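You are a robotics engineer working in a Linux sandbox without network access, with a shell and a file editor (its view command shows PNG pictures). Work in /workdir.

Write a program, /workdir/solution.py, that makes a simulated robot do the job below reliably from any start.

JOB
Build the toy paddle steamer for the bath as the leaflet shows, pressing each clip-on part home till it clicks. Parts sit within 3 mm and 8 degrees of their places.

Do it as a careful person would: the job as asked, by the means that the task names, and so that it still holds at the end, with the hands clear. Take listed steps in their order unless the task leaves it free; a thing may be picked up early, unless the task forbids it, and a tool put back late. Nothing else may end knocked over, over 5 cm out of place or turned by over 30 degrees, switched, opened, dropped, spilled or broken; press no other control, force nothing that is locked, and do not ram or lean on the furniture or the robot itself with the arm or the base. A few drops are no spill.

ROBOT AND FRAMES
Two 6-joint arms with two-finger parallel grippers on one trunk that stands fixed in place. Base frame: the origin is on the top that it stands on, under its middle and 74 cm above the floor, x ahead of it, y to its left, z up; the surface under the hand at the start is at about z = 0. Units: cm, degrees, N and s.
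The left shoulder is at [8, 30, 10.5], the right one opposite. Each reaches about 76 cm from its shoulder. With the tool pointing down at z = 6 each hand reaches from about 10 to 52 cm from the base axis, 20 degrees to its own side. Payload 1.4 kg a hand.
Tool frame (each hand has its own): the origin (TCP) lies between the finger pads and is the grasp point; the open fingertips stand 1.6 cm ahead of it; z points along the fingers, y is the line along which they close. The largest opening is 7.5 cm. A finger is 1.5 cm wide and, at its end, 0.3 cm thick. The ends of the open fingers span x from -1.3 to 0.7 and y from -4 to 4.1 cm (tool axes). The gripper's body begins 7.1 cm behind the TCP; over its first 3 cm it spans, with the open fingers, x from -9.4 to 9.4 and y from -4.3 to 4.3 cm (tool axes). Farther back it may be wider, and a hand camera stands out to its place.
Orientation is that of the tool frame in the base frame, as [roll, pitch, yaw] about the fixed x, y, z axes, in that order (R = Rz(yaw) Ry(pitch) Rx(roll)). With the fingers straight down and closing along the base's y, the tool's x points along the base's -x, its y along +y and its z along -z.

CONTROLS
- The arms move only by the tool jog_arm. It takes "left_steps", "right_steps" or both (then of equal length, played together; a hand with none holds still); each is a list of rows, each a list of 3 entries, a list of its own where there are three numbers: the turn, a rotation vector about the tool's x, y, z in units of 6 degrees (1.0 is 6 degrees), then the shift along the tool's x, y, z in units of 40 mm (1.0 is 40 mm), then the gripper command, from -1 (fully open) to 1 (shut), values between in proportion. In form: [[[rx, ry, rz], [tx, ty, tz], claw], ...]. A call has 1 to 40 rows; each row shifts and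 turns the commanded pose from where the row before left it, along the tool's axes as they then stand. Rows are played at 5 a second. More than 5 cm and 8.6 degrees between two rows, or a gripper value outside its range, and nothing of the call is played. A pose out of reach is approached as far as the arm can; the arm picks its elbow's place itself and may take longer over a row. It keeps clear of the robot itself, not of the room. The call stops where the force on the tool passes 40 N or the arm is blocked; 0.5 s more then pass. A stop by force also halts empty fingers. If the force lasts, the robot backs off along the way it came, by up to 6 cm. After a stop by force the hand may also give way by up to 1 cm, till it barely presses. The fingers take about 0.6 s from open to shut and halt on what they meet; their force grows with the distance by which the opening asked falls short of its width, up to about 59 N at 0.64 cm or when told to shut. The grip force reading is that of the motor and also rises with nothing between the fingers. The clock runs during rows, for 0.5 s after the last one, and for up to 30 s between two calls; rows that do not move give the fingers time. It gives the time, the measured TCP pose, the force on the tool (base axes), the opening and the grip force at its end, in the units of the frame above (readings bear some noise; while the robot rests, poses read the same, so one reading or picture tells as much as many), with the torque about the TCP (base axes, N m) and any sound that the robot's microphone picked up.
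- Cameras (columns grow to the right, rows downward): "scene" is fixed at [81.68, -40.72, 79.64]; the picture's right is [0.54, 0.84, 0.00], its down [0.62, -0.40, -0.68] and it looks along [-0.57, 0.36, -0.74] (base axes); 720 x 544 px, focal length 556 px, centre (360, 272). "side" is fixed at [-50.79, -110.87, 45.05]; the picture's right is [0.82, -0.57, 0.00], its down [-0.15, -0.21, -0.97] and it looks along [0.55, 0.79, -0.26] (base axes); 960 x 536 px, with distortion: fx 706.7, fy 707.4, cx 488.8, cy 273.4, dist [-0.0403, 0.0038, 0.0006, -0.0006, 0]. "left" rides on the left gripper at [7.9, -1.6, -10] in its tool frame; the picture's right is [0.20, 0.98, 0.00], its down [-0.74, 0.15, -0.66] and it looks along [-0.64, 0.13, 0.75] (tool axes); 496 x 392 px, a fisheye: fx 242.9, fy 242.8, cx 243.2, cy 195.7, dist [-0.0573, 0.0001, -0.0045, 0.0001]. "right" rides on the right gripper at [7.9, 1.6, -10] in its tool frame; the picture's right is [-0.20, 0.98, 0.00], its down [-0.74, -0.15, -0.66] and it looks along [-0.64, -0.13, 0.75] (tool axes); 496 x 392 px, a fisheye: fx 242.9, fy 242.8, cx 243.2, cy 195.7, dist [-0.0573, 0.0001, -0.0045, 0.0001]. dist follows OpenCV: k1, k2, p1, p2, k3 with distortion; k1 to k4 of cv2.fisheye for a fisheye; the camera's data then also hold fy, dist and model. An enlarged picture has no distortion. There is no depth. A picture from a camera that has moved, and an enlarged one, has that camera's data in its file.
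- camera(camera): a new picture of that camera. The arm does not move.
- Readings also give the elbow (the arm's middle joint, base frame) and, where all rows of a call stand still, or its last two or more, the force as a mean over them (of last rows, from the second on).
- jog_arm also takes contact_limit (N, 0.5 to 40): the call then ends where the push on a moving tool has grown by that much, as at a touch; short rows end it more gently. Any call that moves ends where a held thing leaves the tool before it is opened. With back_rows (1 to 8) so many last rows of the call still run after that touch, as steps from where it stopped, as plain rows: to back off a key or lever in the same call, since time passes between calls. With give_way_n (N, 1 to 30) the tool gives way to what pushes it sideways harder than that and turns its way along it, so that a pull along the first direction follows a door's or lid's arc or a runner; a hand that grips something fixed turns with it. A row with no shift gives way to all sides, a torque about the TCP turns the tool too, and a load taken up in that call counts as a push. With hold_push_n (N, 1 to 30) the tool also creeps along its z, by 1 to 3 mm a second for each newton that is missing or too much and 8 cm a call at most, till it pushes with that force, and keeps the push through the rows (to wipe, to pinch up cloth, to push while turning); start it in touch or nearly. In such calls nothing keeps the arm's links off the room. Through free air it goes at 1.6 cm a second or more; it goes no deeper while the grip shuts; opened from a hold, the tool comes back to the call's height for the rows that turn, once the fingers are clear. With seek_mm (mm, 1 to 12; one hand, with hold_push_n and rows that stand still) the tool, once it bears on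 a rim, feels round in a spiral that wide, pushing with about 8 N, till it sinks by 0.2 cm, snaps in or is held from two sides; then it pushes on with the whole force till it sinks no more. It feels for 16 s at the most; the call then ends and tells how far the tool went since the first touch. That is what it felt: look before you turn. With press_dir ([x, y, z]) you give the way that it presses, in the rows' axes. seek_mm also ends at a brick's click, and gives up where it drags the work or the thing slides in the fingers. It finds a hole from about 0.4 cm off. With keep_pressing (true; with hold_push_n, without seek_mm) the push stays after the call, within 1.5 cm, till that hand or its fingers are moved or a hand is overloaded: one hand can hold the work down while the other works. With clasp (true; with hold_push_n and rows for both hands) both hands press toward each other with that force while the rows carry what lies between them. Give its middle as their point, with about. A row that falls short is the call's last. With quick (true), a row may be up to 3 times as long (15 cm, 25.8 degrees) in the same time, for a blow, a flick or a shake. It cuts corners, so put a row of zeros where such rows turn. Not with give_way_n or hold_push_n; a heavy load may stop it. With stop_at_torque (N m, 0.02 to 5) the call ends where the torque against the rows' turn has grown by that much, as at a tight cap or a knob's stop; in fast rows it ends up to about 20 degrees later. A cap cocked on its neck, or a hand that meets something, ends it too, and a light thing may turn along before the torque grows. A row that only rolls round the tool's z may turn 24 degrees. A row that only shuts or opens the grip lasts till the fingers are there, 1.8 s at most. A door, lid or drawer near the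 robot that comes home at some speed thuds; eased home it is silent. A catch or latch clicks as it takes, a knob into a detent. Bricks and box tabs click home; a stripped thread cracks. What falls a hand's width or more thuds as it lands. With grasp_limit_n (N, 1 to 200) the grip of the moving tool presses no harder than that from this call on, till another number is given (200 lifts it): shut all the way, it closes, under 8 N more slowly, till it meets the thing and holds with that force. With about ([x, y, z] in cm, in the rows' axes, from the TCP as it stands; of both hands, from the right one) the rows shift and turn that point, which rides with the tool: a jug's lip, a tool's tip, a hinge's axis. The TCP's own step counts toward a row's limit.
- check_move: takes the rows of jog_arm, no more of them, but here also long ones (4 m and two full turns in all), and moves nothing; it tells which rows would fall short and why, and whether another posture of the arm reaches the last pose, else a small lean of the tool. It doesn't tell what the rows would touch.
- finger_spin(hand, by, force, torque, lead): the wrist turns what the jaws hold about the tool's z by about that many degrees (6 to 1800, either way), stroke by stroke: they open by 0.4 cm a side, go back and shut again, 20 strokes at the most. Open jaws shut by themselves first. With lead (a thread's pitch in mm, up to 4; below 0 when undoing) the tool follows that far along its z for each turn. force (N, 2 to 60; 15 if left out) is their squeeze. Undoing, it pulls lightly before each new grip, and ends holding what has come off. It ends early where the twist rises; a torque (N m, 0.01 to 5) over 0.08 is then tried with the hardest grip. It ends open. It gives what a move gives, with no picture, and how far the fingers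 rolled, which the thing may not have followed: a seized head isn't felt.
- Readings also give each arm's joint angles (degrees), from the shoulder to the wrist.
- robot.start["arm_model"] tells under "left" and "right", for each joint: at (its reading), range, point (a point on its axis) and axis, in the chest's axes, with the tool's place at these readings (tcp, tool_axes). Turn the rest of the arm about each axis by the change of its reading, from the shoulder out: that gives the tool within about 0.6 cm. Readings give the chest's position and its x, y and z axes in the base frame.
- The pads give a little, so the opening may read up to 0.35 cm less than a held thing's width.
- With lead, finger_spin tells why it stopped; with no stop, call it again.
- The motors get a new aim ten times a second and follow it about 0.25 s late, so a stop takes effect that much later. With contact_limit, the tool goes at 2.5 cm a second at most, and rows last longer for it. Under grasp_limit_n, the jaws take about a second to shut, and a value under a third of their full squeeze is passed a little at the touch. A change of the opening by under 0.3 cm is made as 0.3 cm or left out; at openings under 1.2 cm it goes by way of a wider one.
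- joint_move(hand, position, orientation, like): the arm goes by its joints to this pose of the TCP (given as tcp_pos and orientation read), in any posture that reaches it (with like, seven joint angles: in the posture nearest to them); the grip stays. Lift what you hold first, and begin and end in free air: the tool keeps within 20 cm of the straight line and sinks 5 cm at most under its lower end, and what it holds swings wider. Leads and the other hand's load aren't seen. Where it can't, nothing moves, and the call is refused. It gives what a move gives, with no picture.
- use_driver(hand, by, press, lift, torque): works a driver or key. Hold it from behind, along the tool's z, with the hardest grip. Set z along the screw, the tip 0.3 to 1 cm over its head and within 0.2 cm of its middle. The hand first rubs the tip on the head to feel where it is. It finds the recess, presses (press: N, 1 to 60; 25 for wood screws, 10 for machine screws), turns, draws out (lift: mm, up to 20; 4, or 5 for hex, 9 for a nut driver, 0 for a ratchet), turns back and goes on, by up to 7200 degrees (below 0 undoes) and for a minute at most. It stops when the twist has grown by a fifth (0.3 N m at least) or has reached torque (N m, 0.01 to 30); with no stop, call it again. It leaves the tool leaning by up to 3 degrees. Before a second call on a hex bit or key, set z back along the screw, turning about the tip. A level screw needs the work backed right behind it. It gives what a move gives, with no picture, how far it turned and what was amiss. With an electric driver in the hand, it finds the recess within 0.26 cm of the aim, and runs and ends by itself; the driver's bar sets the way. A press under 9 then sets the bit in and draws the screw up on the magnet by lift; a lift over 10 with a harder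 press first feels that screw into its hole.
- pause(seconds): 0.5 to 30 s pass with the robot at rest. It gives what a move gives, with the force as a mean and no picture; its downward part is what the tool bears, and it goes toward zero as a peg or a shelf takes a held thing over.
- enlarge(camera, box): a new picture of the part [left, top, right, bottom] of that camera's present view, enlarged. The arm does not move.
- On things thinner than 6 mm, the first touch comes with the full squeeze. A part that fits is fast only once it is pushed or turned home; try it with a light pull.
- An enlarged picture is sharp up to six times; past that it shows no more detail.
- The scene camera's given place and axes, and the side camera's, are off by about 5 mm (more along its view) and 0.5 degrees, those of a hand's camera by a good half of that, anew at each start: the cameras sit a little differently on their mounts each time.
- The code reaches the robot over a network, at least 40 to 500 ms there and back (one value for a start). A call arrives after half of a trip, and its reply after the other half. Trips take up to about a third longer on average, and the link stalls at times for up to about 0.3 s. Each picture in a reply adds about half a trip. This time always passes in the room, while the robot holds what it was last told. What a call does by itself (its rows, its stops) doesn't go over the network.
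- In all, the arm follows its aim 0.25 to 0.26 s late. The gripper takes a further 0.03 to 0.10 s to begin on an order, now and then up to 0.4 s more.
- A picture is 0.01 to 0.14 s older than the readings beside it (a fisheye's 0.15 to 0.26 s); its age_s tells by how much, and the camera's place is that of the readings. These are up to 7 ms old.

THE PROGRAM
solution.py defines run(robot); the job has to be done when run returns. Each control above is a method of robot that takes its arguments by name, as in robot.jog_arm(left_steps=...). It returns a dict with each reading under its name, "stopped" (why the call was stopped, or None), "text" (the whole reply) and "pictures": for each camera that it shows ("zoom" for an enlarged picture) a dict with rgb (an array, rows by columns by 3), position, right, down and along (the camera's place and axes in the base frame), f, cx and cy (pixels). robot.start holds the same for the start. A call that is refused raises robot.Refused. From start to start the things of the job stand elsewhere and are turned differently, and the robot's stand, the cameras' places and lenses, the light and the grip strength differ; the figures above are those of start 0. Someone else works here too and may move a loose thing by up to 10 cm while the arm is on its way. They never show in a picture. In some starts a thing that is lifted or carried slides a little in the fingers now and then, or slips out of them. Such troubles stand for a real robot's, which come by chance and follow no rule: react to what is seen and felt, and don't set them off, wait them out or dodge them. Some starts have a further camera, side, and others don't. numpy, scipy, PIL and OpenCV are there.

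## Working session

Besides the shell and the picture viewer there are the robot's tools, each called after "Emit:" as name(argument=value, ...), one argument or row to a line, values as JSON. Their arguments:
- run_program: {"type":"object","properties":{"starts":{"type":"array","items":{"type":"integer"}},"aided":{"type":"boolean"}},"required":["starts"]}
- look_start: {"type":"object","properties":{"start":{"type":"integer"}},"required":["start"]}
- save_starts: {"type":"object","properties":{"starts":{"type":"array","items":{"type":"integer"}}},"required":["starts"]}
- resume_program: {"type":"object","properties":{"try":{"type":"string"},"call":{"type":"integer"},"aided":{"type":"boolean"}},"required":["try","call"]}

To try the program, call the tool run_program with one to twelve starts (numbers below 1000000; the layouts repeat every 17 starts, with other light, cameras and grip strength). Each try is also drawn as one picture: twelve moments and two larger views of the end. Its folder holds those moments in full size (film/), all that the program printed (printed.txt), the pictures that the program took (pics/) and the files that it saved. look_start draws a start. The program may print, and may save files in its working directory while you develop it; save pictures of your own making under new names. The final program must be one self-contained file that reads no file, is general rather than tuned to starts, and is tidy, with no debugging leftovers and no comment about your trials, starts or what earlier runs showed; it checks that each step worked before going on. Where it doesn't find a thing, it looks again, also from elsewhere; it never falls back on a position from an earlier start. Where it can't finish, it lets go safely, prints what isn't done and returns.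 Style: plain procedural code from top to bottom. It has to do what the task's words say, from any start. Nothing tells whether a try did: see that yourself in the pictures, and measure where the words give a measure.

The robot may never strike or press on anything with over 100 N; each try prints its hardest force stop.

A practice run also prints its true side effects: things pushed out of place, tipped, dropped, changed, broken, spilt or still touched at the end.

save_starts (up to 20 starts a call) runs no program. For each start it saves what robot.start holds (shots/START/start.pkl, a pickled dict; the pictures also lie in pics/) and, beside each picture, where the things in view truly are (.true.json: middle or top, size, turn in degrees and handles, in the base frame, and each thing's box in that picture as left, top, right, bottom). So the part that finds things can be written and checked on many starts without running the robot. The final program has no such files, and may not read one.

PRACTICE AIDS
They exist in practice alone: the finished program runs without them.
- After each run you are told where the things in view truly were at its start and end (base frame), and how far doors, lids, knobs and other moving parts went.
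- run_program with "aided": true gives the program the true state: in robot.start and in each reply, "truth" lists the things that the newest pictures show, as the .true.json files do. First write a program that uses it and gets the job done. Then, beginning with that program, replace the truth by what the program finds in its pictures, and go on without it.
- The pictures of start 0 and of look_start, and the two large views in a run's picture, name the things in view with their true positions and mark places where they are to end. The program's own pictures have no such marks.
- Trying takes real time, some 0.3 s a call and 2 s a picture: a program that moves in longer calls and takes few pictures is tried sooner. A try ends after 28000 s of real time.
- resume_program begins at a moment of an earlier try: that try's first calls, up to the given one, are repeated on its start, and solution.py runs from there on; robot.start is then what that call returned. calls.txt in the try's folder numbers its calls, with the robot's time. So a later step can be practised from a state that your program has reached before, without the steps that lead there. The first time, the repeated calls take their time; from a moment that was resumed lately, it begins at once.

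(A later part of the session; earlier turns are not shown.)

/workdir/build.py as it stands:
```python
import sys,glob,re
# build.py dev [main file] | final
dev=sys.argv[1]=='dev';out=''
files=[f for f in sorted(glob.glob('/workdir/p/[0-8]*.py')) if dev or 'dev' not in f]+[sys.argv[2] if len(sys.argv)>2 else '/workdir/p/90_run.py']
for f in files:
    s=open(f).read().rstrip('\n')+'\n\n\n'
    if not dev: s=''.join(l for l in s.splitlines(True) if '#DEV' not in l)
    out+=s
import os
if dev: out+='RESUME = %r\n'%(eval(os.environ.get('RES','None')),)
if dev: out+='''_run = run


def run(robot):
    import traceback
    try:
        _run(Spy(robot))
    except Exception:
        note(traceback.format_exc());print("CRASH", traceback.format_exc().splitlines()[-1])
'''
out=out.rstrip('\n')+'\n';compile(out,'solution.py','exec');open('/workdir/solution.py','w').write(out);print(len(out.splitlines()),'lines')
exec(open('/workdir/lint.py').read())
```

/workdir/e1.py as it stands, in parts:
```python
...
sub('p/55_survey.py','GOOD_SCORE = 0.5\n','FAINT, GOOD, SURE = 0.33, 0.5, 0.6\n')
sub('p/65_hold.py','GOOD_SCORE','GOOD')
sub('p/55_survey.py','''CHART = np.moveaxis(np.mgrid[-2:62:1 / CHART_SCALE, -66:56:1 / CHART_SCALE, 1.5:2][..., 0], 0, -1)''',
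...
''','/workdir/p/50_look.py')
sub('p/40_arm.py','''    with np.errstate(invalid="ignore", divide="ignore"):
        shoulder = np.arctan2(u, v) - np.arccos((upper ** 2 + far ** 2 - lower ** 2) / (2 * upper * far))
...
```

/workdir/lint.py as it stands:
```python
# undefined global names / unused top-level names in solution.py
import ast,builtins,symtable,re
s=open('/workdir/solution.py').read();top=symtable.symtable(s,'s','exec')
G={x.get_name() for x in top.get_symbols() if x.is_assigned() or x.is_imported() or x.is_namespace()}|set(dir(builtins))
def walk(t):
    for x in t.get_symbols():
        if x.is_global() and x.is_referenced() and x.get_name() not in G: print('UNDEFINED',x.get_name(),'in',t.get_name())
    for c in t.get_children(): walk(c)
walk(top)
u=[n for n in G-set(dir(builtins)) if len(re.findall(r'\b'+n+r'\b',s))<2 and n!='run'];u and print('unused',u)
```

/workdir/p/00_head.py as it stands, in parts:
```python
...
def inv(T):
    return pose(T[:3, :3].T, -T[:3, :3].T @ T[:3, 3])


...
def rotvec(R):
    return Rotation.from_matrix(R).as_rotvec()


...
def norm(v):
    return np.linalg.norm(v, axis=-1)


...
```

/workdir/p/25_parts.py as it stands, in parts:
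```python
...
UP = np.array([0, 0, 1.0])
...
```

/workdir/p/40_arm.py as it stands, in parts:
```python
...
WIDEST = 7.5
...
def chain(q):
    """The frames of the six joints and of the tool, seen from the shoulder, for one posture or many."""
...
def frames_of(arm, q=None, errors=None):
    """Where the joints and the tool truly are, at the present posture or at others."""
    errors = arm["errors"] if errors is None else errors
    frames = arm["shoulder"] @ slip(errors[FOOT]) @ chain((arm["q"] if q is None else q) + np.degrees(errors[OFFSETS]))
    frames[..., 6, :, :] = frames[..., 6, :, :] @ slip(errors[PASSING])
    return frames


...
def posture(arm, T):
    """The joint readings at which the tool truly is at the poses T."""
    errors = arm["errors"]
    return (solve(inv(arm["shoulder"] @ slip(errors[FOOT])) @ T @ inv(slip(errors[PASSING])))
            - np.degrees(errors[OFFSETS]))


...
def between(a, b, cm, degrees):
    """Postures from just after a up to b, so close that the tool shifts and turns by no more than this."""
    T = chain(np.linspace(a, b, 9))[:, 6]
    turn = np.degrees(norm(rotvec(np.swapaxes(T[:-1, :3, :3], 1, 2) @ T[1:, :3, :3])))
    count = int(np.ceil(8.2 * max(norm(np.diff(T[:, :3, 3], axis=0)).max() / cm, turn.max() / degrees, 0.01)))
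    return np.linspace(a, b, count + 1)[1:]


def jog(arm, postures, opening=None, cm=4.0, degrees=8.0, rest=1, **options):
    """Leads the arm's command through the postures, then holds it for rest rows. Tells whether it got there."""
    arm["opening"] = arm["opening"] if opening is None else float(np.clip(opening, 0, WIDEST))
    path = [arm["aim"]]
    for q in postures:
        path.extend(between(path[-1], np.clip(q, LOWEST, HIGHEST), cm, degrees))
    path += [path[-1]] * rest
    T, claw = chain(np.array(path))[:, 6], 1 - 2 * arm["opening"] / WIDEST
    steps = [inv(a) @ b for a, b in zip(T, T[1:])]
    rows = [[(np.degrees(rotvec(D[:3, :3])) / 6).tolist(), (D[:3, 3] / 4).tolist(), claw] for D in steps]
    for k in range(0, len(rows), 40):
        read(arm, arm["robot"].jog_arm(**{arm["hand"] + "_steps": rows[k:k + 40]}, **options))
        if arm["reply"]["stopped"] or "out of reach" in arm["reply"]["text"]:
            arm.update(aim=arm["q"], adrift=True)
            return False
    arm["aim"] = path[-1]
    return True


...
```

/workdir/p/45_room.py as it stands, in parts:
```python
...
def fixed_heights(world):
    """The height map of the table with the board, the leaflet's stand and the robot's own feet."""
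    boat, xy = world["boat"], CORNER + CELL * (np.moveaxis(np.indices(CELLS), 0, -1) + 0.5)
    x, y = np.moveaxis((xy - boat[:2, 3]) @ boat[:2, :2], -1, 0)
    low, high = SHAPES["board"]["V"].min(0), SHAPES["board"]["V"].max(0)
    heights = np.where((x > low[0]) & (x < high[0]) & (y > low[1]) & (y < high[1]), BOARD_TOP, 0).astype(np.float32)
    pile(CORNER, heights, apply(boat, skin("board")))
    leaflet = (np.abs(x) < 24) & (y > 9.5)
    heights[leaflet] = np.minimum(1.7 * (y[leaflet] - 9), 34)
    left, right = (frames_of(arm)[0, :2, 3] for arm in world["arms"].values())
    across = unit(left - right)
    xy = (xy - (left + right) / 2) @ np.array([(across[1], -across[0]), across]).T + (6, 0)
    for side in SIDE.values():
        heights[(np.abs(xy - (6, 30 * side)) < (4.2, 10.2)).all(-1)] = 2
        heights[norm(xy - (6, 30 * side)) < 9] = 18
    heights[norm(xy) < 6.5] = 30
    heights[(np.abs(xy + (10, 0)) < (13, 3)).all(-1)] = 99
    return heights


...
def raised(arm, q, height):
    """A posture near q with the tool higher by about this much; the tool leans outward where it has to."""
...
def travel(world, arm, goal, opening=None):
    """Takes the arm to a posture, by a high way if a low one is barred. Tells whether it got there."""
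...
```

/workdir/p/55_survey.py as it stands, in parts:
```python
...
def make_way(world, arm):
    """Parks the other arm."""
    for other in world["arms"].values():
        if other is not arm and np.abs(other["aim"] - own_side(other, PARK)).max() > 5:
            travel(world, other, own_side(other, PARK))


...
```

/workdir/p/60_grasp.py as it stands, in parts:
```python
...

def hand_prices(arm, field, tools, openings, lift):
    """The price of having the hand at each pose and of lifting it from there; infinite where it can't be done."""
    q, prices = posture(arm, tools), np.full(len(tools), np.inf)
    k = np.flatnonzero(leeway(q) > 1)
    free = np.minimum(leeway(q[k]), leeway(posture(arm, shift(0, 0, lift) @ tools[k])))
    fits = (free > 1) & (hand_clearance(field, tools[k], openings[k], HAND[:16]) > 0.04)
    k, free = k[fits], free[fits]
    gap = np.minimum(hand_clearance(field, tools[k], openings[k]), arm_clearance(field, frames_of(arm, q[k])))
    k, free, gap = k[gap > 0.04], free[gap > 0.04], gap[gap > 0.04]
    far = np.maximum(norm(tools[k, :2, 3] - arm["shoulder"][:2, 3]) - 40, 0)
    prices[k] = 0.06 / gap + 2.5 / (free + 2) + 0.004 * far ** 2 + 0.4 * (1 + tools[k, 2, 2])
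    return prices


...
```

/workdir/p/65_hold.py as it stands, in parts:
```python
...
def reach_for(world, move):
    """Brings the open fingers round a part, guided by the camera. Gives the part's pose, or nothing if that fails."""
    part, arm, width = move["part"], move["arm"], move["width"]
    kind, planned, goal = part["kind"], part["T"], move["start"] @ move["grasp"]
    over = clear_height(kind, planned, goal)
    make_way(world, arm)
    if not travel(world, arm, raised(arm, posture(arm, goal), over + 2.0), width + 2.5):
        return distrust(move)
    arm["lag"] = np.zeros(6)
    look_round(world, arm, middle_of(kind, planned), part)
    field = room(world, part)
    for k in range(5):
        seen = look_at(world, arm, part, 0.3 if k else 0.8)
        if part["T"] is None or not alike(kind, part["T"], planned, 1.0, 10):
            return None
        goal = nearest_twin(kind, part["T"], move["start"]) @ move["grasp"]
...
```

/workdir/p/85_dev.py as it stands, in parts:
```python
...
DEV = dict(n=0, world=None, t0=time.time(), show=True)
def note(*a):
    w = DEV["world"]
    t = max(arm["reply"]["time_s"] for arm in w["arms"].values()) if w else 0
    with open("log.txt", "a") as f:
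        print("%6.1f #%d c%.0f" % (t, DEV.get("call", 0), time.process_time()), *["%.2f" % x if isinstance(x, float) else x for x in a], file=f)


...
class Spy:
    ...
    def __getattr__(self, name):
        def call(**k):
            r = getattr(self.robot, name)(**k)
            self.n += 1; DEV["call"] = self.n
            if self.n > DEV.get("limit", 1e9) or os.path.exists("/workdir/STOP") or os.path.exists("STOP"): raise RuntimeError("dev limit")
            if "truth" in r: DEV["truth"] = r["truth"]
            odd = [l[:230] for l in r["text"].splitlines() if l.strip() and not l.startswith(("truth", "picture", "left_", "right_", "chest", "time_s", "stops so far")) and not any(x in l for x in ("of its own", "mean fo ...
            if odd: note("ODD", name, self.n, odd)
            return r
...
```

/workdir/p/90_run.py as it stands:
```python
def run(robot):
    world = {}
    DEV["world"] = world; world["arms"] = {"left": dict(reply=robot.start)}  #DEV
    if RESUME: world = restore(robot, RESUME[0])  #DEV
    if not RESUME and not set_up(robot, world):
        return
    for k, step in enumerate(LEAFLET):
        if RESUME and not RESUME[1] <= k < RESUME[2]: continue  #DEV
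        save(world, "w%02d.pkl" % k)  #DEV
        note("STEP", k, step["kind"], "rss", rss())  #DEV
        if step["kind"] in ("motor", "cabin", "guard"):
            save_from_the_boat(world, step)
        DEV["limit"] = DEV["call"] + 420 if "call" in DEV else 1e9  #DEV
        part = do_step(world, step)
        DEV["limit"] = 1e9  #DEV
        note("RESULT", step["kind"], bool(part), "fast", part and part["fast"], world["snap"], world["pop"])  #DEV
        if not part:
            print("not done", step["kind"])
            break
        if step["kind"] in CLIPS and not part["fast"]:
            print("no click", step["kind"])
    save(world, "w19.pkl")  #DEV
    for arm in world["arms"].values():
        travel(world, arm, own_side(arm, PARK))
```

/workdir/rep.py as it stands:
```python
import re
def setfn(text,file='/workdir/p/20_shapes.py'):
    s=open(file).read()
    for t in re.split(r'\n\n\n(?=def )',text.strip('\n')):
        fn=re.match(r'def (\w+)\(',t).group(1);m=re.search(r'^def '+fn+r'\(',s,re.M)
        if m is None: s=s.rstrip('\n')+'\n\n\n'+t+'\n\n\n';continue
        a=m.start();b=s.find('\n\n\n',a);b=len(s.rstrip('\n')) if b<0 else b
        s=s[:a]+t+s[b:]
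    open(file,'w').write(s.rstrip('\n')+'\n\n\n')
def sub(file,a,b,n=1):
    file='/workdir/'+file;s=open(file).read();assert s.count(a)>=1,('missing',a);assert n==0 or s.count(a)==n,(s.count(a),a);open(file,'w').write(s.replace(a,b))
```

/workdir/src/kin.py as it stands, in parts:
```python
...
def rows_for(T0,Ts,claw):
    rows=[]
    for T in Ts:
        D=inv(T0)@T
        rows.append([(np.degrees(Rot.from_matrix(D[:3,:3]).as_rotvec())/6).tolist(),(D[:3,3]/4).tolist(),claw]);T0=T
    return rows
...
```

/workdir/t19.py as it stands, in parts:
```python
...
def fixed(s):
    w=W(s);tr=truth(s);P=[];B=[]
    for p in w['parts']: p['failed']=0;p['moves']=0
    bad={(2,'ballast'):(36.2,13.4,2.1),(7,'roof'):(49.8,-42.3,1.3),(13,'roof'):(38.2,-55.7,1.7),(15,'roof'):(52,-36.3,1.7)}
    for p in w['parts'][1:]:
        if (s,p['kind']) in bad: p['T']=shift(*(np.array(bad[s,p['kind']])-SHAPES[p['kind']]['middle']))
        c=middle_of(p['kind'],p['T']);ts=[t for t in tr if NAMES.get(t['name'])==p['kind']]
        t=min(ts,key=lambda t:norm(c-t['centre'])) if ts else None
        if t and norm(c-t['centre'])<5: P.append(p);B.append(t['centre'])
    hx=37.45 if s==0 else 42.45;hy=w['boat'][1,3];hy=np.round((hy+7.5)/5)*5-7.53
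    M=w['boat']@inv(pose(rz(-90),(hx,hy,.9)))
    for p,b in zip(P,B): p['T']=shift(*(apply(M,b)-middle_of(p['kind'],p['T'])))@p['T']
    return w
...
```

```bash
cd /workdir && sed -n '/^class Spy/,/^def /p' runs/025_start1/solution.py
```

```text
class Spy:
    """Logs what is unusual in the replies and keeps the truth."""
    KNOWN = ("tcp_pos", "orientation", "wrist_", "finger_gap", "gripper_force", "joint", "elbow", "chest", "time_s", "of its own", "mean force")

    def __init__(self, robot):
        self.robot, self.start, self.Refused, self.n = robot, robot.start, robot.Refused, 0

    def __getattr__(self, name):
        def call(**k):
            r = getattr(self.robot, name)(**k)
            self.n += 1; DEV["call"] = self.n
            if "truth" in r: DEV["truth"] = r["truth"]
            odd = [l[:200] for l in r["text"].splitlines() if l.strip() and not any(x in l for x in self.KNOWN) and not l.startswith(("truth", "picture"))]
            keys = [x for x in r if x not in ("stopped", "text", "pictures", "truth") and not any(y in x for y in self.KNOWN)]
            if odd or keys or r["stopped"]: note("ODD", name, self.n, odd, keys, r["stopped"])
            return r
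        return call


def run(robot):
```

```bash
cd /workdir && cat > e.py <<'E'
from rep import *
sub('p/45_room.py','''    leaflet = (np.abs(x) < 24) & (y > 9.5)
    heights[leaflet] = np.minimum(1.7 * (y[leaflet] - 9), 34)
''','''    leaflet = (np.abs(x + 0.5) < 22) & (y > 11.1)
    heights[leaflet] = np.minimum(1.75 * (y[leaflet] - 11), 28)
''')
sub('p/45_room.py','''        heights[norm(xy - (6, 30 * side)) < 9] = 18
    heights[norm(xy) < 6.5] = 30
    heights[(np.abs(xy + (10, 0)) < (13, 3)).all(-1)] = 99
''','''        heights[norm(xy - (6, 30 * side)) < 6.5] = 14
    heights[norm(xy) < 6.5] = 5
    heights[(np.abs(xy + (10, 0)) < (13.5, 3.5)).all(-1)] = 99
''')
sub('p/40_arm.py','''def jog(arm, postures''','''def rows_for(path, opening):
    """The rows that lead the tool from the first posture through the others."""
    T = chain(np.array(path))[:, 6]
    return [[(np.degrees(rotvec(D[:3, :3])) / 6).tolist(), (D[:3, 3] / 4).tolist(), 1 - 2 * opening / WIDEST]
            for D in (inv(a) @ b for a, b in zip(T, T[1:]))]


def jog(arm, postures''')
sub('p/40_arm.py','''    path += [path[-1]] * rest
    T, claw = chain(np.array(path))[:, 6], 1 - 2 * arm["opening"] / WIDEST
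    steps = [inv(a) @ b for a, b in zip(T, T[1:])]
    rows = [[(np.degrees(rotvec(D[:3, :3])) / 6).tolist(), (D[:3, 3] / 4).tolist(), claw] for D in steps]
''','''    rows = rows_for(path + [path[-1]] * rest, arm["opening"])
''')
setfn('''def allowed(arm, goal):
    """Asks the robot whether the arm may come down to a pose of the tool without meeting the robot itself."""
    q = posture(arm, goal)
    path = [arm["aim"], *between(arm["aim"], raised(arm, q, 12), 10, 25), raised(arm, q, 6), raised(arm, q, 3), q]
    try:
        text = arm["robot"].check_move(**{arm["hand"] + "_steps": rows_for(path, arm["opening"])})["text"]
    except arm["robot"].Refused:
        return True
    note("   allowed?", text)  #DEV
    return f" {len(path) - 1} (row" not in text
''','/workdir/p/45_room.py')
sub('p/60_grasp.py','''    prices[k] = 0.06 / gap + 2.5 / (free + 2) + 0.004 * far ** 2 + 0.4 * (1 + tools[k, 2, 2])
''','''    prices[k] = (0.06 / gap + 2.5 / (free + 2) + 0.004 * far ** 2 + 0.4 * (1 + tools[k, 2, 2])
                 + 0.15 * crowding(arm["world"], tools[k]) ** 2)
''')
sub('p/60_grasp.py','''def hand_prices(''','''def crowding(world, tools):
    """How much nearer to the robot's shoulders or trunk the hand is at each pose than it safely may be."""
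    shoulders = np.array([frames_of(arm)[0, :3, 3] for arm in world["arms"].values()])
    posts, palm = np.vstack([shoulders, shoulders.mean(0) - (6, 0, 0)]) - 3.5 * UP, tools[:, :3] @ (-3, 0, -8, 1)
    return np.maximum((16.5, 16.5, 13.5) - norm(palm[:, None] - posts), 0).max(1)


def hand_prices(''')
sub('p/65_hold.py','''    make_way(world, arm)
    if not travel(world, arm, raised(arm, posture(arm, goal), over + 2.0), width + 2.5):
''','''    make_way(world, arm)
    if not allowed(arm, goal) or not travel(world, arm, raised(arm, posture(arm, goal), over + 2.0), width + 2.5):
''')
sub('p/85_dev.py','("of its own", "mean force"))','("cy of its own", "mean force"))')
E
python e.py && python build.py dev && cat dev.py | head -30 && (timeout 560 python t19.py 0 11 12 16 2 3 > o1.txt 2>&1 & timeout 560 python t19.py 14 15 5 > o2.txt 2>&1; wait; cat o1.txt o2.txt)
```

```text
2615 lines
# dev loader: from dev import *
import sys,glob,pickle,json,time,re,os
sys.path.insert(0,'/workdir/src')
for _f in sorted(glob.glob('/workdir/p/[0-9]*.py')): exec(compile(open(_f).read(),_f,'exec'))
from util import load,mosaic,crop,sheet,ortho,proj,back
def note(*a):
    if DEV.get('verbose'): print(*a)
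DEV['show']=False
def draw(view,bodies,others=(),rgb=None,k=1,count=1500):
    im=np.clip(view['image']@np.linalg.inv(OPPONENT).T,0,255).astype(np.uint8) if rgb is None else rgb.copy()
    im=cv2.resize(im,None,fx=k,fy=k,interpolation=cv2.INTER_CUBIC)
    p=edge_points(view,bodies,others,count)
    if len(p['uv']):
        w,s=edge_peaks(view,p,3);g=(s*np.exp(-.5*(w/.8)**2)).sum(1)>.1
        for uv,ok in zip((p['uv']+.5)*k,g): cv2.rectangle(im,(int(uv[0]),int(uv[1])),(int(uv[0])+(k>1),int(uv[1])+(k>1)),(0,255,0) if ok else (255,0,255),-1)
    return im
def label(im,t):
    im=np.ascontiguousarray(im);cv2.putText(im,t,(3,14),0,.45,(0,0,0),3);cv2.putText(im,t,(3,14),0,.45,(255,255,0),1);return im
def logs(ss=(0,1,4,7,10,12)): return {s:pickle.load(open(f'/workdir/runs/007_start{s}/log.pkl','rb')) for s in ss}
Traceback (most recent call last):
  File "/workdir/t19.py", line 35, in <module>
    if not kinds and step['kind'] in ('motor','cabin','guard'): save_from_the_boat(w,step)
                                                                ~~~~~~~~~~~~~~~~~~^^^^^^^^
  File "/workdir/p/80_job.py", line 20, in save_from_the_boat
    later = take_price(world, part, room(world, part, last_step(part))) if abs(x) < 18 and y > -12 else 0
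            ~~~~~~~~~~^^^^^^^^^^^^^^^^^^^^^^^^^^^^^^^^^^^^^^^^^^^^^^^^^
  File "/workdir/p/60_grasp.py", line 200, in take_price
    return grip_prices(world, field, part["kind"], [levelled(part["kind"], part["T"])])[0].min()
           ~~~~~~~~~~~^^^^^^^^^^^^^^^^^^^^^^^^^^^^^^^^^^^^^^^^^^^^^^^^^^^^^^^^^^^^^^^^^
  File "/workdir/p/60_grasp.py", line 107, in grip_prices
    total = base + hand_prices(arm, field, tools, width[g] + spare, lift)
                   ~~~~~~~~~~~^^^^^^^^^^^^^^^^^^^^^^^^^^^^^^^^^^^^^^^^^^^
  File "/workdir/p/60_grasp.py", line 78, in hand_prices
    + 0.15 * crowding(arm["world"], tools[k]) ** 2)
                      ~~~^^^^^^^^^
KeyError: 'world'
Traceback (most recent call last):
  File "/workdir/t19.py", line 37, in <module>
    part=do_step(w,step)
  File "/workdir/p/80_job.py", line 100, in do_step
    move = min(filter(None, (plan_move(world, part, step) for part in parts)), key=lambda m: m["price"], default=None)
  File "/workdir/p/80_job.py", line 100, in <genexpr>
    move = min(filter(None, (plan_move(world, part, step) for part in parts)), key=lambda m: m["price"], default=None)
                             ~~~~~~~~~^^^^^^^^^^^^^^^^^^^
  File "/workdir/p/60_grasp.py", line 169, in plan_move
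    (take,), (taken,) = grip_prices(world, field, kind, [start])
                        ~~~~~~~~~~~^^^^^^^^^^^^^^^^^^^^^^^^^^^^^
  File "/workdir/p/60_grasp.py", line 107, in grip_prices
    total = base + hand_prices(arm, field, tools, width[g] + spare, lift)
                   ~~~~~~~~~~~^^^^^^^^^^^^^^^^^^^^^^^^^^^^^^^^^^^^^^^^^^^
  File "/workdir/p/60_grasp.py", line 78, in hand_prices
    + 0.15 * crowding(arm["world"], tools[k]) ** 2)
                      ~~~^^^^^^^^^
KeyError: 'world'
```

```bash
cd /workdir && sed -i "s/    w=W(s);tr=truth(s);P=\[\];B=\[\]/    w=W(s);tr=truth(s);P=[];B=[]\n    for a_ in w['arms'].values(): a_['world']=w/" t19.py && (timeout 560 python t19.py 0 11 12 16 2 > o1.txt 2>&1 & timeout 560 python t19.py 14 15 5 3 > o2.txt 2>&1; wait; cat o1.txt o2.txt)
```

```text
0 38s ['284996'] guar:r5(35>54)r2(4>5) whee:r6(5>4)r4(39>50)r2(10>10) ring:????NONE[16. 23.  0.] flag:l13(38>54)r2(10>10)
11 27s ['284996'] moto:[funnel]r6(24>20)l3(3>19) ball:l7(4>4)r6(40>50)r3(4>4) guar:r5(34>54)r2(4>4)
12 40s ['298732'] knob:l8(47>54)l2(9>9) cabi:r4(20>20)l2(15>14) guar:r5(32>50)l2(4>4) funn:r7(45>45)l3(45>44) ring:????NONE[23. 33.  0.] flag:l16(17>17)r11(47>44)r3(24>24)
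16 27s ['298732'] knob:l11(20>12)r7(42>60) guar:r7(46>44)r2(4>5) guar:????NONE[ 14. -19.   1.] funn:r6(0>0)l3(49>39) flag:????NONE[34. 13.  1.]
2 29s ['300936'] knob:????NONE[52.  8.  1.] guar:r6(33>50)r2(0>0) flag:l16(18>18)r10(52>39)r2(19>19)
14 40s ['175300'] ball:l5(41>29)r3(4>4) lant:????NONE[54. 17.  1.] knob:l11(24>2)l7(42>60) guar:r5(44>44)r2(10>9) funn:r6(10>10)l4(45>44) bask:l5(24>24)r2(15>14)
15 42s ['179720'] lant:l7(8>8)l4(46>40) barr:l6(40>50)r2(4>4) knob:l11(7>7)l8(37>65) funn:r6(5>4)r3(45>44) funn:????NONE[ 54. -15.   1.]
5 54s ['298276'] ball:l7(47>40)l3(10>9) lant:l7(23>23)l4(46>39) knob:l11(2>2)l8(37>65) guar:l6(44>44)l3(15>14) guar:r9(9>10)r5(35>54)l2(4>4) funn:????NONE[ 41. -13.   2.] funn:????NONE[ 34. -37.   1.] flag:l16(17>17)r10(47>44)r2(19>19)
3 37s ['301644'] knob:l11(12>12)l7(42>59) guar:r6(34>54)r2(10>9) flag:l16(19>19)r10(47>44)r2(19>19)
```

```bash
cd /workdir && cat t30.py; cat t20.py; cat cmp.py | head -30
```

```text
# picture of the NONE cases: height map round the part
from t19 import *
cases=[(0,14),(2,7),(3,11),(5,12),(5,13),(11,17),(12,14),(12,17),(14,5),(15,13),(16,10),(16,18)]
def state(s,k):
    w=fixed(s);w['ground']=fixed_heights(w)
    for p in w['parts']: p.update(fast=True,searches=0,last=None)
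    for step in LEAFLET[:k]:
        ps=[p for p in w['parts'] if p['kind']==step['kind'] and not p['seated']]
        p=min(ps,key=lambda p:take_price(w,p,room(w,p))) if len(ps)>1 else ps[0]
        p['T'],p['seated']=seat_of(w,step),True
    ps=[p for p in w['parts'] if p['kind']==LEAFLET[k]['kind'] and not p['seated']]
    return w,max(ps,key=lambda p:take_price(w,p,room(w,p)))
if __name__=='__main__':
  ims=[]
  for s,k in cases:
    w,p=state(s,k);c=middle_of(p['kind'],p['T']);h=room(w)['layers'][...,0];i,j=cells(CORNER,CELLS,c);R=60
    im=cv2.applyColorMap(np.clip(np.sqrt(h[i-R:i+R,j-R:j+R][::-1,::-1]/12)*255,0,255).astype(np.uint8),cv2.COLORMAP_TURBO)
    im=cv2.resize(im,(360,360),interpolation=0);cv2.circle(im,(180,180),2,(255,255,255),-1)
    ims.append(label(im,'%d %s up%s'%(s,p['kind'],np.round(p['T'][2,:3],1))))
    print(s,p['kind'],c,'take %.1f'%take_price(w,p,room(w,p)),'boat',apply(inv(w['boat']),c),[a['shoulder'][:2,3]+a['errors'][9:11] for a in w['arms'].values()])
  cv2.imwrite('v/s.jpg',np.vstack([np.hstack(ims[i:i+4]) for i in range(0,12,4)]))
from t19 import *
def diag(w,part,P,lift,spare,pressed):
    kind=part['kind'];field=room(w,part);G,width,price=grasps(kind)
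    T=(P@twins(kind))[:,None]@G
    twin,g=np.nonzero((T[...,2,2]<-.2)&(np.abs(T[...,2,1])<.55));T=T[twin,g]
    own=hand_clearance(own_field(kind,P,-99),T,width[g]+ROOM_TO_TAKE);hc=hand_clearance(field,T,width[g]+spare)
    L=np.degrees(np.arccos(np.clip(-T[:,2,2],-1,1)))
    txt='  n %d own %d hand %d '%(len(T),(own>.03).sum(),((own>.03)&(hc>.04)).sum());res=set()
    for a in w['arms'].values():
        q=posture(a,T);ok=(own>.03)&(hc>.04)&(leeway(q)>1);ok2=ok&(leeway(posture(a,shift(0,0,lift)@T))>1);ok3=ok2&(arm_clearance(field,frames_of(a,q))>.04)
        txt+='| %s reach %d lift %d arm %d '%(a['hand'],ok.sum(),ok2.sum(),ok3.sum());res|={(int(x)//504,int(x)//7%72*5) for x in g[ok3]}
    d={}
    for b,a in sorted(res):
        l=d.setdefault(b,[])
        if l and l[-1][1]==a-5: l[-1][1]=a
        else: l.append([a,a])
    print(txt,d)
for s,kind,n in eval(sys.argv[1]):
    w=fixed(s);k=[i for i,st in enumerate(LEAFLET) if st['kind']==kind][-1]
    part=[p for p in w['parts'] if p['kind']==kind][n]
    for st in LEAFLET[:k]:
        p=[p for p in w['parts'] if p['kind']==st['kind'] and not p['seated'] and p is not part][0];p['T'],p['seated']=seat_of(w,st),True
    print(s,kind,middle_of(kind,part['T']),'z axis',part['T'][:3,2],'x',part['T'][:3,0])
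    diag(w,part,levelled(kind,part['T']),2,1.0,False);diag(w,part,seat_of(w,LEAFLET[k]),LEAFLET[k]['entry']+1.55,.6,True)
# cmp.py run_dir ... : compare world.pkl with truth
from dev import *
NAMES={'ballast weight':'ballast','clockwork motor':'motor','paddle shaft':'shaft','boat deck':'deck','life ring':'ring','cargo barrel':'barrel','lookout basket':'basket','winding knob':'knob','boat cabin':'cabin','paddle guard':'guard','boat funnel':'funnel','wheelhouse':'wheelhouse','wheelhouse roof':'roof'}
def truth(s):
    t={}
    for f in glob.glob(f'/workdir/shots/{s%17}/pics/*.true.json'):
        for th in json.load(open(f))['things']: t[(th['name'],tuple(th['centre']))]=th
    return list(t.values())
if __name__=='__main__':
  for d in sys.argv[1:]:
    w=pickle.load(open(d+'/world.pkl','rb'));s=int(d.split('start')[1].strip('/'))
    print(d,'boat',w['boat'][:3,3],np.degrees(np.arctan2(w['boat'][1,0],w['boat'][0,0])))
    tr=truth(s)
    for p in w['parts'][1:]:
        if p['T'] is None: print('  ',p['kind'],'MISSING');continue
        c=apply(p['T'],SHAPES[p['kind']]['middle']);ts=[t for t in tr if NAMES.get(t['name'])==p['kind']]
        t=min(ts,key=lambda t:norm(c-t['centre'])) if ts else None
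        print('   %-10s'%p['kind'],c,'tilt %3.0f'%np.degrees(np.arccos(p['T'][2,2])),*(('off',c-t['centre'],'tilt',t.get('tilt')) if t else ()))
def W(s):
    return pickle.load(open(sorted(glob.glob(f'/workdir/runs/0[12][901]_start{s}/world.pkl'))[-1],'rb'))
```

```bash
cd /workdir && sed -i 's/^cases=.*/cases=[(0,14),(2,7),(3,11),(5,12),(5,13),(11,17),(12,14),(12,17),(14,5),(15,13),(16,10),(16,18)]/' t30.py && python t30.py
```

```text
0 ring [16.34 23.45  0.4 ] take inf boat [-30.63 -22.25  -0.5 ] [array([ 7.72, 30.75]), array([  7.31, -29.24])]
2 knob [52.38  8.48  0.8 ] take inf boat [-26.33   9.95  -0.1 ] [array([ 5.91, 29.58]), array([  5.98, -30.62])]
3 wheelhouse [ 51.61 -26.68   1.5 ] take 0.9 boat [24.07 10.55  0.6 ] [array([ 5.  , 30.92]), array([  4.65, -28.87])]
5 funnel [ 41.46 -12.77   1.9 ] take inf boat [12.27 -1.25  1.  ] [array([ 8.8 , 27.37]), array([  7.59, -32.55])]
5 funnel [ 34.18 -36.86   1.  ] take inf boat [36.47 -8.15  0.1 ] [array([ 8.8 , 27.37]), array([  7.59, -32.55])]
11 basket [10.35  5.34  0.8 ] take 1.1 boat [-11.83 -33.35  -0.1 ] [array([ 9.96, 31.43]), array([  7.31, -28.32])]
12 ring [22.58 32.89  0.4 ] take inf boat [-31.53 -22.45  -0.5 ] [array([ 9.82, 30.13]), array([  2.08, -29.91])]
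12 basket [16.17 24.21  0.8 ] take 2.3 boat [-22.43 -28.25  -0.1 ] [array([ 9.82, 30.13]), array([  2.08, -29.91])]
14 lantern [53.84 17.48  0.92] take inf boat [-25.91  10.11   0.02] [array([ 7.8 , 30.73]), array([  6.36, -29.47])]
15 funnel [ 54.25 -15.37   1.  ] take inf boat [11.97 10.05  0.1 ] [array([ 7.13, 27.34]), array([  6.99, -32.27])]
16 guard [ 13.81 -19.46   1.2 ] take inf boat [ 12.47 -27.55   0.3 ] [array([ 4.44, 30.45]), array([  5.4 , -29.56])]
16 flag [33.82 13.13  1.35] take inf boat [-20.24  -7.74   0.45] [array([ 4.44, 30.45]), array([  5.4 , -29.56])]
```

View /workdir/v/s.jpg

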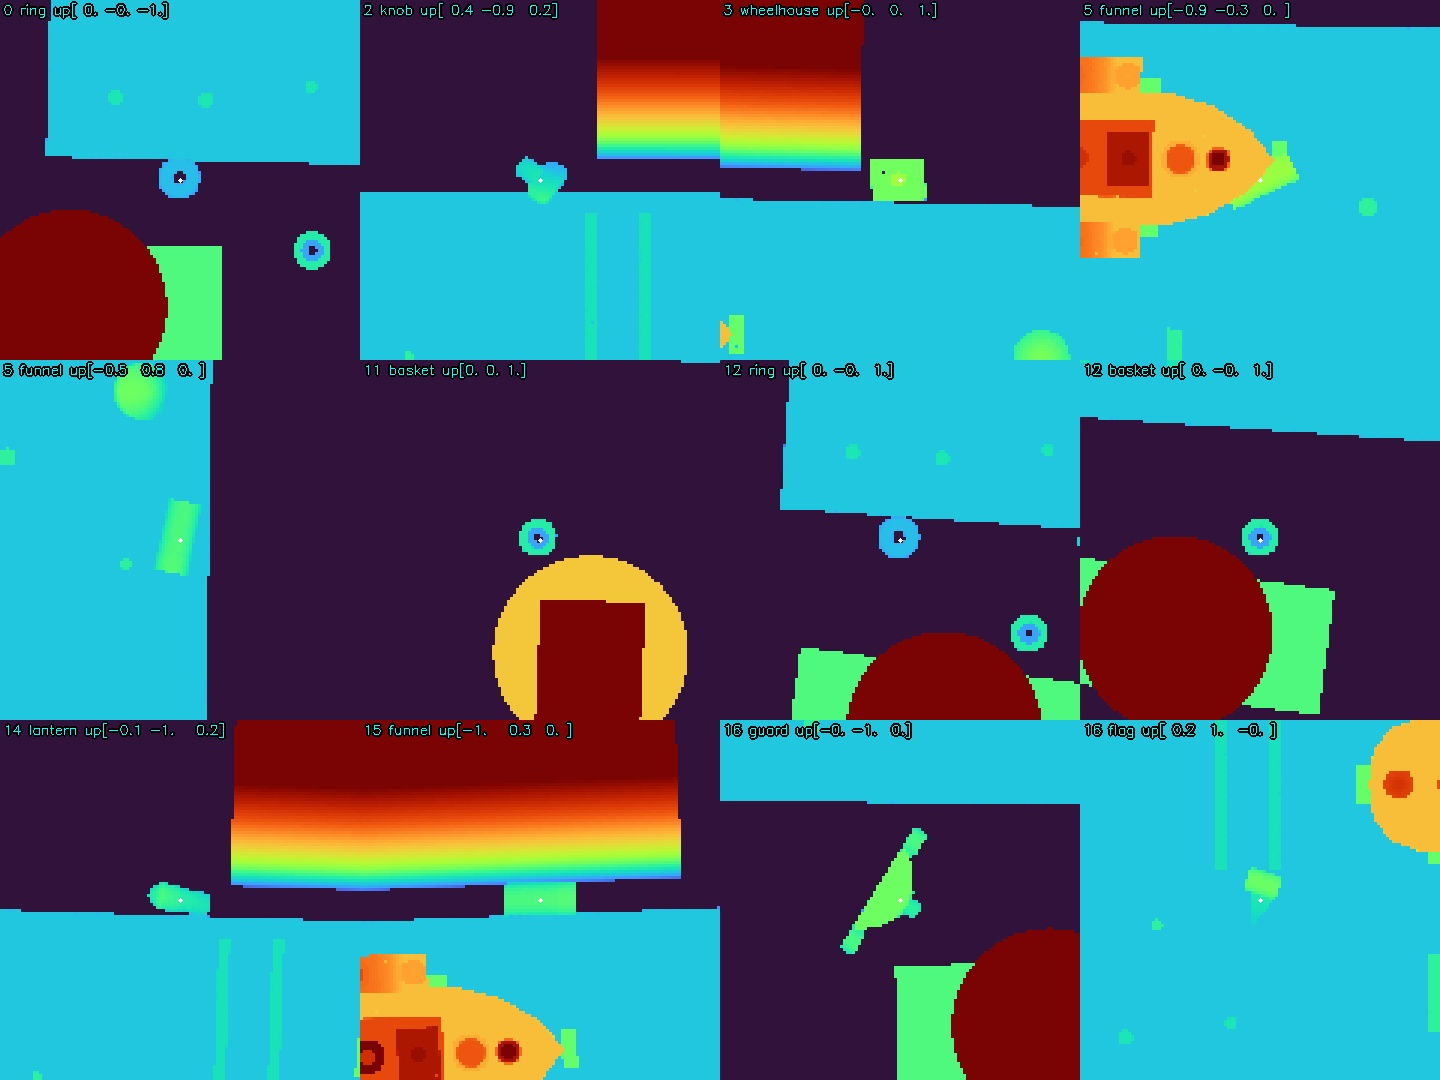

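```bash
cd /workdir && cat > e.py <<'E'
from rep import *
sub('p/90_run.py','''            print("not done", step["kind"])
            break
''','''            print("not done", step["kind"])
            if step["kind"] not in ("deck", "mast", "cabin", "guard", "wheelhouse", "motor"): continue  #DEV
            break
''')
E
python e.py; python build.py dev; rm -f STOP
```

```text
2616 lines
```

Emit:
run_program(
  starts=[1,3,6,8,9],
)

```text
start 1: the program ran to its end; ended at 1858 s after 1272 calls; force stops 0; side effects: none; picture: runs/029_start1/film.png
truly, at the start (base frame, cm): ballast weight middle [53.1, 30.9, 1.6], turned 6.0 degrees; clockwork motor middle [45.8, 34.0, 3.2], turned -34.0 degrees; paddle shaft middle [36.5, 11.6, 3.5], turned 64.0 degrees; boat deck middle [28.6, -7.5, 2.5], turned -90.0 degrees; life ring middle [24.3, 10.4, 1.3], turned 78.0 degrees; life ring middle [23.7, 34.9, 0.4], turned 81.0 degrees; cargo barrel middle [45.7, 24.6, 2.2], turned -96.0 degrees; lookout basket middle [29.3, 26.6, 1.7], turned 14.0 degrees; winding knob middle [38.7, 25.1, 1.5], turned -37.0 degrees; boat cabin middle [47.4, -30.0, 2.9], turned -90.0 degrees; paddle guard middle [32.1, -31.6, 2.1], turned -136.0 degrees; boat funnel middle [40.8, -23.1, 1.9], turned 90.0 degrees; paddle guard middle [16.1, -12.7, 1.2], turned -92.0 degrees; boat funnel middle [48.3, -50.5, 1.0], turned 79.0 degrees; wheelhouse middle [42.3, -47.0, 2.1], turned 29.0 degrees; wheelhouse roof middle [31.2, -24.0, 1.7], turned 91.0 degrees
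truly, at the end (base frame, cm): ballast weight middle [42.5, -10.9, 2.6], turned -90.0 degrees; clockwork motor middle [42.5, -0.6, 4.1], turned -90.0 degrees; paddle shaft middle [42.6, -6.9, 4.0], turned 90.0 degrees; boat deck middle [42.4, -7.5, 5.7], turned -90.0 degrees; life ring middle [47.9, -7.0, 7.8], turned 13.0 degrees; life ring middle [37.0, -7.0, 7.8], turned -49.0 degrees; cargo barrel middle [42.4, -14.4, 6.6], turned 168.0 degrees; lookout basket middle [42.5, -16.9, 11.6], turned -83.0 degrees; winding knob middle [42.5, -0.6, 7.1], turned 91.0 degrees; boat cabin middle [42.4, -7.9, 7.3], turned -90.0 degrees; paddle guard middle [47.9, -6.9, 6.8], turned 90.0 degrees; boat funnel middle [42.4, -4.6, 10.6], turned 129.0 degrees; paddle guard middle [36.9, -7.0, 6.8], turned 90.0 degrees; boat funnel middle [42.4, -7.6, 10.6], turned -52.0 degrees; wheelhouse middle [42.4, -11.0, 9.8], turned 90.0 degrees; wheelhouse roof middle [42.4, -11.0, 11.5], turned 148.0 degrees
no click basket

start 3: the program ran to its end; ended at 304 s after 108 calls; force stops 0; side effects: none; picture: runs/029_start3/film.png
truly, at the start (base frame, cm): ballast weight middle [38.9, 33.0, 2.1], turned 57.0 degrees; clockwork motor middle [53.8, 27.6, 3.1], turned 14.0 degrees; paddle shaft middle [35.8, 14.9, 3.5], turned -98.0 degrees; boat deck middle [28.6, -2.5, 2.5], turned -90.0 degrees; life ring middle [31.0, 33.5, 1.3], turned -64.0 degrees; life ring middle [28.9, 26.5, 1.3], turned -120.0 degrees; cargo barrel middle [45.6, 21.9, 2.2], turned 139.0 degrees; lookout basket middle [15.4, 16.1, 0.8], turned -97.0 degrees; winding knob middle [43.9, 28.3, 1.5], turned 51.0 degrees; boat cabin middle [47.4, -25.0, 2.9], turned -90.0 degrees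; paddle guard middle [31.4, -24.5, 2.4], turned -90.0 degrees; boat funnel middle [39.4, -22.0, 3.2], turned -90.0 degrees; paddle guard middle [23.9, -39.0, 2.1], turned 22.0 degrees; boat funnel middle [36.2, -34.1, 1.9], turned 70.0 degrees; wheelhouse middle [53.0, -26.6, 1.5], turned -176.0 degrees; wheelhouse roof middle [41.3, -36.4, 1.7], turned 101.0 degrees
truly, at the end (base frame, cm): ballast weight middle [38.9, 33.0, 2.1], turned 57.0 degrees; clockwork motor middle [53.8, 27.6, 3.1], turned 14.0 degrees; paddle shaft middle [35.8, 14.9, 3.5], turned -98.0 degrees; boat deck middle [28.6, -2.5, 2.5], turned -90.0 degrees; life ring middle [31.0, 33.5, 1.3], turned -64.0 degrees; life ring middle [28.9, 26.5, 1.3], turned -120.0 degrees; cargo barrel middle [45.6, 21.9, 2.2], turned 139.0 degrees; lookout basket middle [15.4, 16.1, 0.8], turned -97.0 degrees; winding knob middle [43.9, 28.3, 1.5], turned 51.0 degrees; boat cabin middle [47.4, -25.0, 2.9], turned -90.0 degrees; paddle guard middle [31.4, -24.5, 2.4], turned -90.0 degrees; boat funnel middle [39.4, -22.0, 3.2], turned -90.0 degrees; paddle guard middle [23.9, -39.0, 2.1], turned 22.0 degrees; boat funnel middle [36.2, -34.1, 1.9], turned 70.0 degrees; wheelhouse middle [53.0, -26.6, 1.5], turned -176.0 degrees; wheelhouse roof middle [41.3, -36.4, 1.7], turned 101.0 degrees
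not done motor

start 6: the program ran to its end; ended at 1694 s after 1375 calls; force stops 0; side effects: none; picture: runs/029_start6/film.png
truly, at the start (base frame, cm): ballast weight middle [52.9, 28.9, 1.6], turned 93.0 degrees; clockwork motor middle [34.8, 33.9, 3.2], turned -136.0 degrees; paddle shaft middle [43.4, 13.4, 3.5], turned -90.0 degrees; boat deck middle [22.0, -8.7, 1.9], turned 53.0 degrees; life ring middle [4.5, 10.0, 0.4], turned -27.0 degrees; life ring middle [20.9, 35.2, 0.4], turned -154.0 degrees; cargo barrel middle [47.0, 26.8, 2.2], turned 165.0 degrees; lookout basket middle [31.3, 12.4, 1.7], turned 66.0 degrees; winding knob middle [40.6, 30.5, 1.5], turned -33.0 degrees; boat cabin middle [47.4, -30.0, 2.9], turned -90.0 degrees; paddle guard middle [37.2, -29.0, 2.1], turned -165.0 degrees; boat funnel middle [39.9, -23.8, 1.9], turned -28.0 degrees; paddle guard middle [25.9, -39.5, 2.1], turned 97.0 degrees; boat funnel middle [42.5, -50.2, 1.0], turned 131.0 degrees; wheelhouse middle [49.6, -45.6, 2.4], turned 134.0 degrees; wheelhouse roof middle [37.7, -36.3, 1.7], turned 157.0 degrees
truly, at the end (base frame, cm): ballast weight middle [42.5, -11.1, 2.6], turned 90.0 degrees; clockwork motor middle [42.5, -0.7, 4.1], turned 90.0 degrees; paddle shaft middle [42.6, -7.1, 4.0], turned -90.0 degrees; boat deck middle [42.5, -7.6, 5.7], turned -90.0 degrees; life ring middle [48.0, -7.1, 7.8], turned -121.0 degrees; life ring middle [37.1, -7.1, 7.8], turned -44.0 degrees; cargo barrel middle [42.6, -14.5, 6.6], turned 94.0 degrees; lookout basket middle [42.4, -17.0, 11.6], turned 17.0 degrees; winding knob middle [42.5, -0.7, 7.1], turned 91.0 degrees; boat cabin middle [42.5, -8.0, 7.3], turned -90.0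 degrees; paddle guard middle [37.0, -7.1, 6.8], turned 90.0 degrees; boat funnel middle [42.5, -4.7, 10.6], turned 168.0 degrees; paddle guard middle [48.0, -7.1, 6.8], turned 90.0 degrees; boat funnel middle [42.5, -7.7, 10.6], turned 36.0 degrees; wheelhouse middle [42.5, -11.1, 9.8], turned 91.0 degrees; wheelhouse roof middle [42.5, -11.1, 11.5], turned 160.0 degrees
no click basket

start 8: the program ran to its end; ended at 1611 s after 1200 calls; force stops 1, the hardest at 67 N; side effects: none; picture: runs/029_start8/film.png
truly, at the start (base frame, cm): ballast weight middle [44.3, 24.9, 2.1], turned 60.0 degrees; clockwork motor middle [53.8, 25.0, 2.7], turned -103.0 degrees; paddle shaft middle [43.4, 13.4, 3.5], turned -90.0 degrees; boat deck middle [22.1, -4.1, 1.7], turned 148.0 degrees; life ring middle [21.0, 6.4, 1.1], turned 143.0 degrees; life ring middle [28.1, 34.8, 0.4], turned 142.0 degrees; cargo barrel middle [39.9, 23.3, 2.2], turned -176.0 degrees; lookout basket middle [19.8, 31.3, 0.8], turned 180.0 degrees; winding knob middle [50.2, 34.2, 0.6], turned -30.0 degrees; boat cabin middle [37.4, -39.8, 2.9], turned 89.0 degrees; paddle guard middle [31.4, -29.5, 2.4], turned -90.0 degrees; boat funnel middle [39.4, -27.0, 3.2], turned -90.0 degrees; paddle guard middle [21.9, -24.2, 2.1], turned -66.0 degrees; boat funnel middle [36.5, -31.6, 1.9], turned -4.0 degrees; wheelhouse middle [50.0, -38.0, 2.4], turned 106.0 degrees; wheelhouse roof middle [50.0, -46.8, 1.4], turned 178.0 degrees
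truly, at the end (base frame, cm): ballast weight middle [44.3, 24.9, 2.1], turned 60.0 degrees; clockwork motor middle [42.3, -0.7, 4.1], turned -90.0 degrees; paddle shaft middle [42.5, -7.1, 4.0], turned -90.0 degrees; boat deck middle [42.3, -7.6, 5.7], turned -90.0 degrees; life ring middle [21.0, 6.4, 1.1], turned 147.0 degrees; life ring middle [28.1, 34.8, 0.4], turned 142.0 degrees; cargo barrel middle [42.3, -14.6, 6.6], turned 174.0 degrees; lookout basket middle [19.8, 31.3, 0.8], turned 180.0 degrees; winding knob middle [52.8, 30.4, 0.6], turned 5.0 degrees; boat cabin middle [42.3, -8.0, 7.3], turned -90.0 degrees; paddle guard middle [47.7, -7.1, 6.8], turned 90.0 degrees; boat funnel middle [39.4, -27.0, 3.2], turned -90.0 degrees; paddle guard middle [21.9, -24.2, 2.1], turned -66.0 degrees; boat funnel middle [36.5, -31.7, 1.9], turned -4.0 degrees; wheelhouse middle [50.0, -38.0, 2.4], turned 106.0 degrees; wheelhouse roof middle [50.0, -46.8, 1.4], turned 178.0 degrees
not done ballast
not done lantern
not done knob
not done guard

start 9: the program ran to its end; ended at 1885 s after 1270 calls; force stops 0; side effects: none; picture: runs/029_start9/film.png
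truly, at the start (base frame, cm): ballast weight middle [44.2, 25.6, 2.1], turned -36.0 degrees; clockwork motor middle [47.3, 19.3, 3.6], turned 0.0 degrees; paddle shaft middle [43.4, 13.4, 3.5], turned -90.0 degrees; boat deck middle [25.9, -1.9, 2.5], turned 104.0 degrees; life ring middle [22.0, 19.4, 1.3], turned -152.0 degrees; life ring middle [12.5, 15.4, 0.4], turned 138.0 degrees; cargo barrel middle [36.6, 27.4, 2.2], turned -66.0 degrees; lookout basket middle [27.9, 23.8, 1.7], turned -173.0 degrees; winding knob middle [35.5, 31.7, 1.5], turned 74.0 degrees; boat cabin middle [47.4, -30.0, 2.9], turned -90.0 degrees; paddle guard middle [32.6, -33.4, 2.1], turned 66.0 degrees; boat funnel middle [42.7, -25.5, 1.9], turned -5.0 degrees; paddle guard middle [20.6, -34.6, 1.9], turned 67.0 degrees; boat funnel middle [31.7, -21.7, 1.9], turned -72.0 degrees; wheelhouse middle [49.9, -43.7, 2.4], turned 64.0 degrees; wheelhouse roof middle [42.0, -43.0, 1.7], turned -116.0 degrees
truly, at the end (base frame, cm): ballast weight middle [44.2, 25.6, 2.1], turned -36.0 degrees; clockwork motor middle [42.5, -0.7, 4.1], turned -90.0 degrees; paddle shaft middle [42.6, -7.1, 4.0], turned -90.0 degrees; boat deck middle [42.4, -7.6, 5.7], turned -90.0 degrees; life ring middle [37.0, -7.1, 7.8], turned -69.0 degrees; life ring middle [48.0, -7.0, 7.8], turned 145.0 degrees; cargo barrel middle [42.5, -14.5, 6.6], turned -73.0 degrees; lookout basket middle [42.5, -17.0, 11.6], turned -168.0 degrees; winding knob middle [42.5, -0.7, 7.1], turned 92.0 degrees; boat cabin middle [42.5, -8.0, 7.3], turned -89.0 degrees; paddle guard middle [36.9, -7.1, 6.8], turned 91.0 degrees; boat funnel middle [42.4, -7.7, 10.6], turned 173.0 degrees; paddle guard middle [47.9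, -7.0, 6.8], turned -90.0 degrees; boat funnel middle [42.4, -4.7, 10.6], turned 99.0 degrees; wheelhouse middle [42.5, -11.1, 9.8], turned 91.0 degrees; wheelhouse roof middle [42.5, -11.1, 11.5], turned -102.0 degrees
not done ballast
no click basket
```

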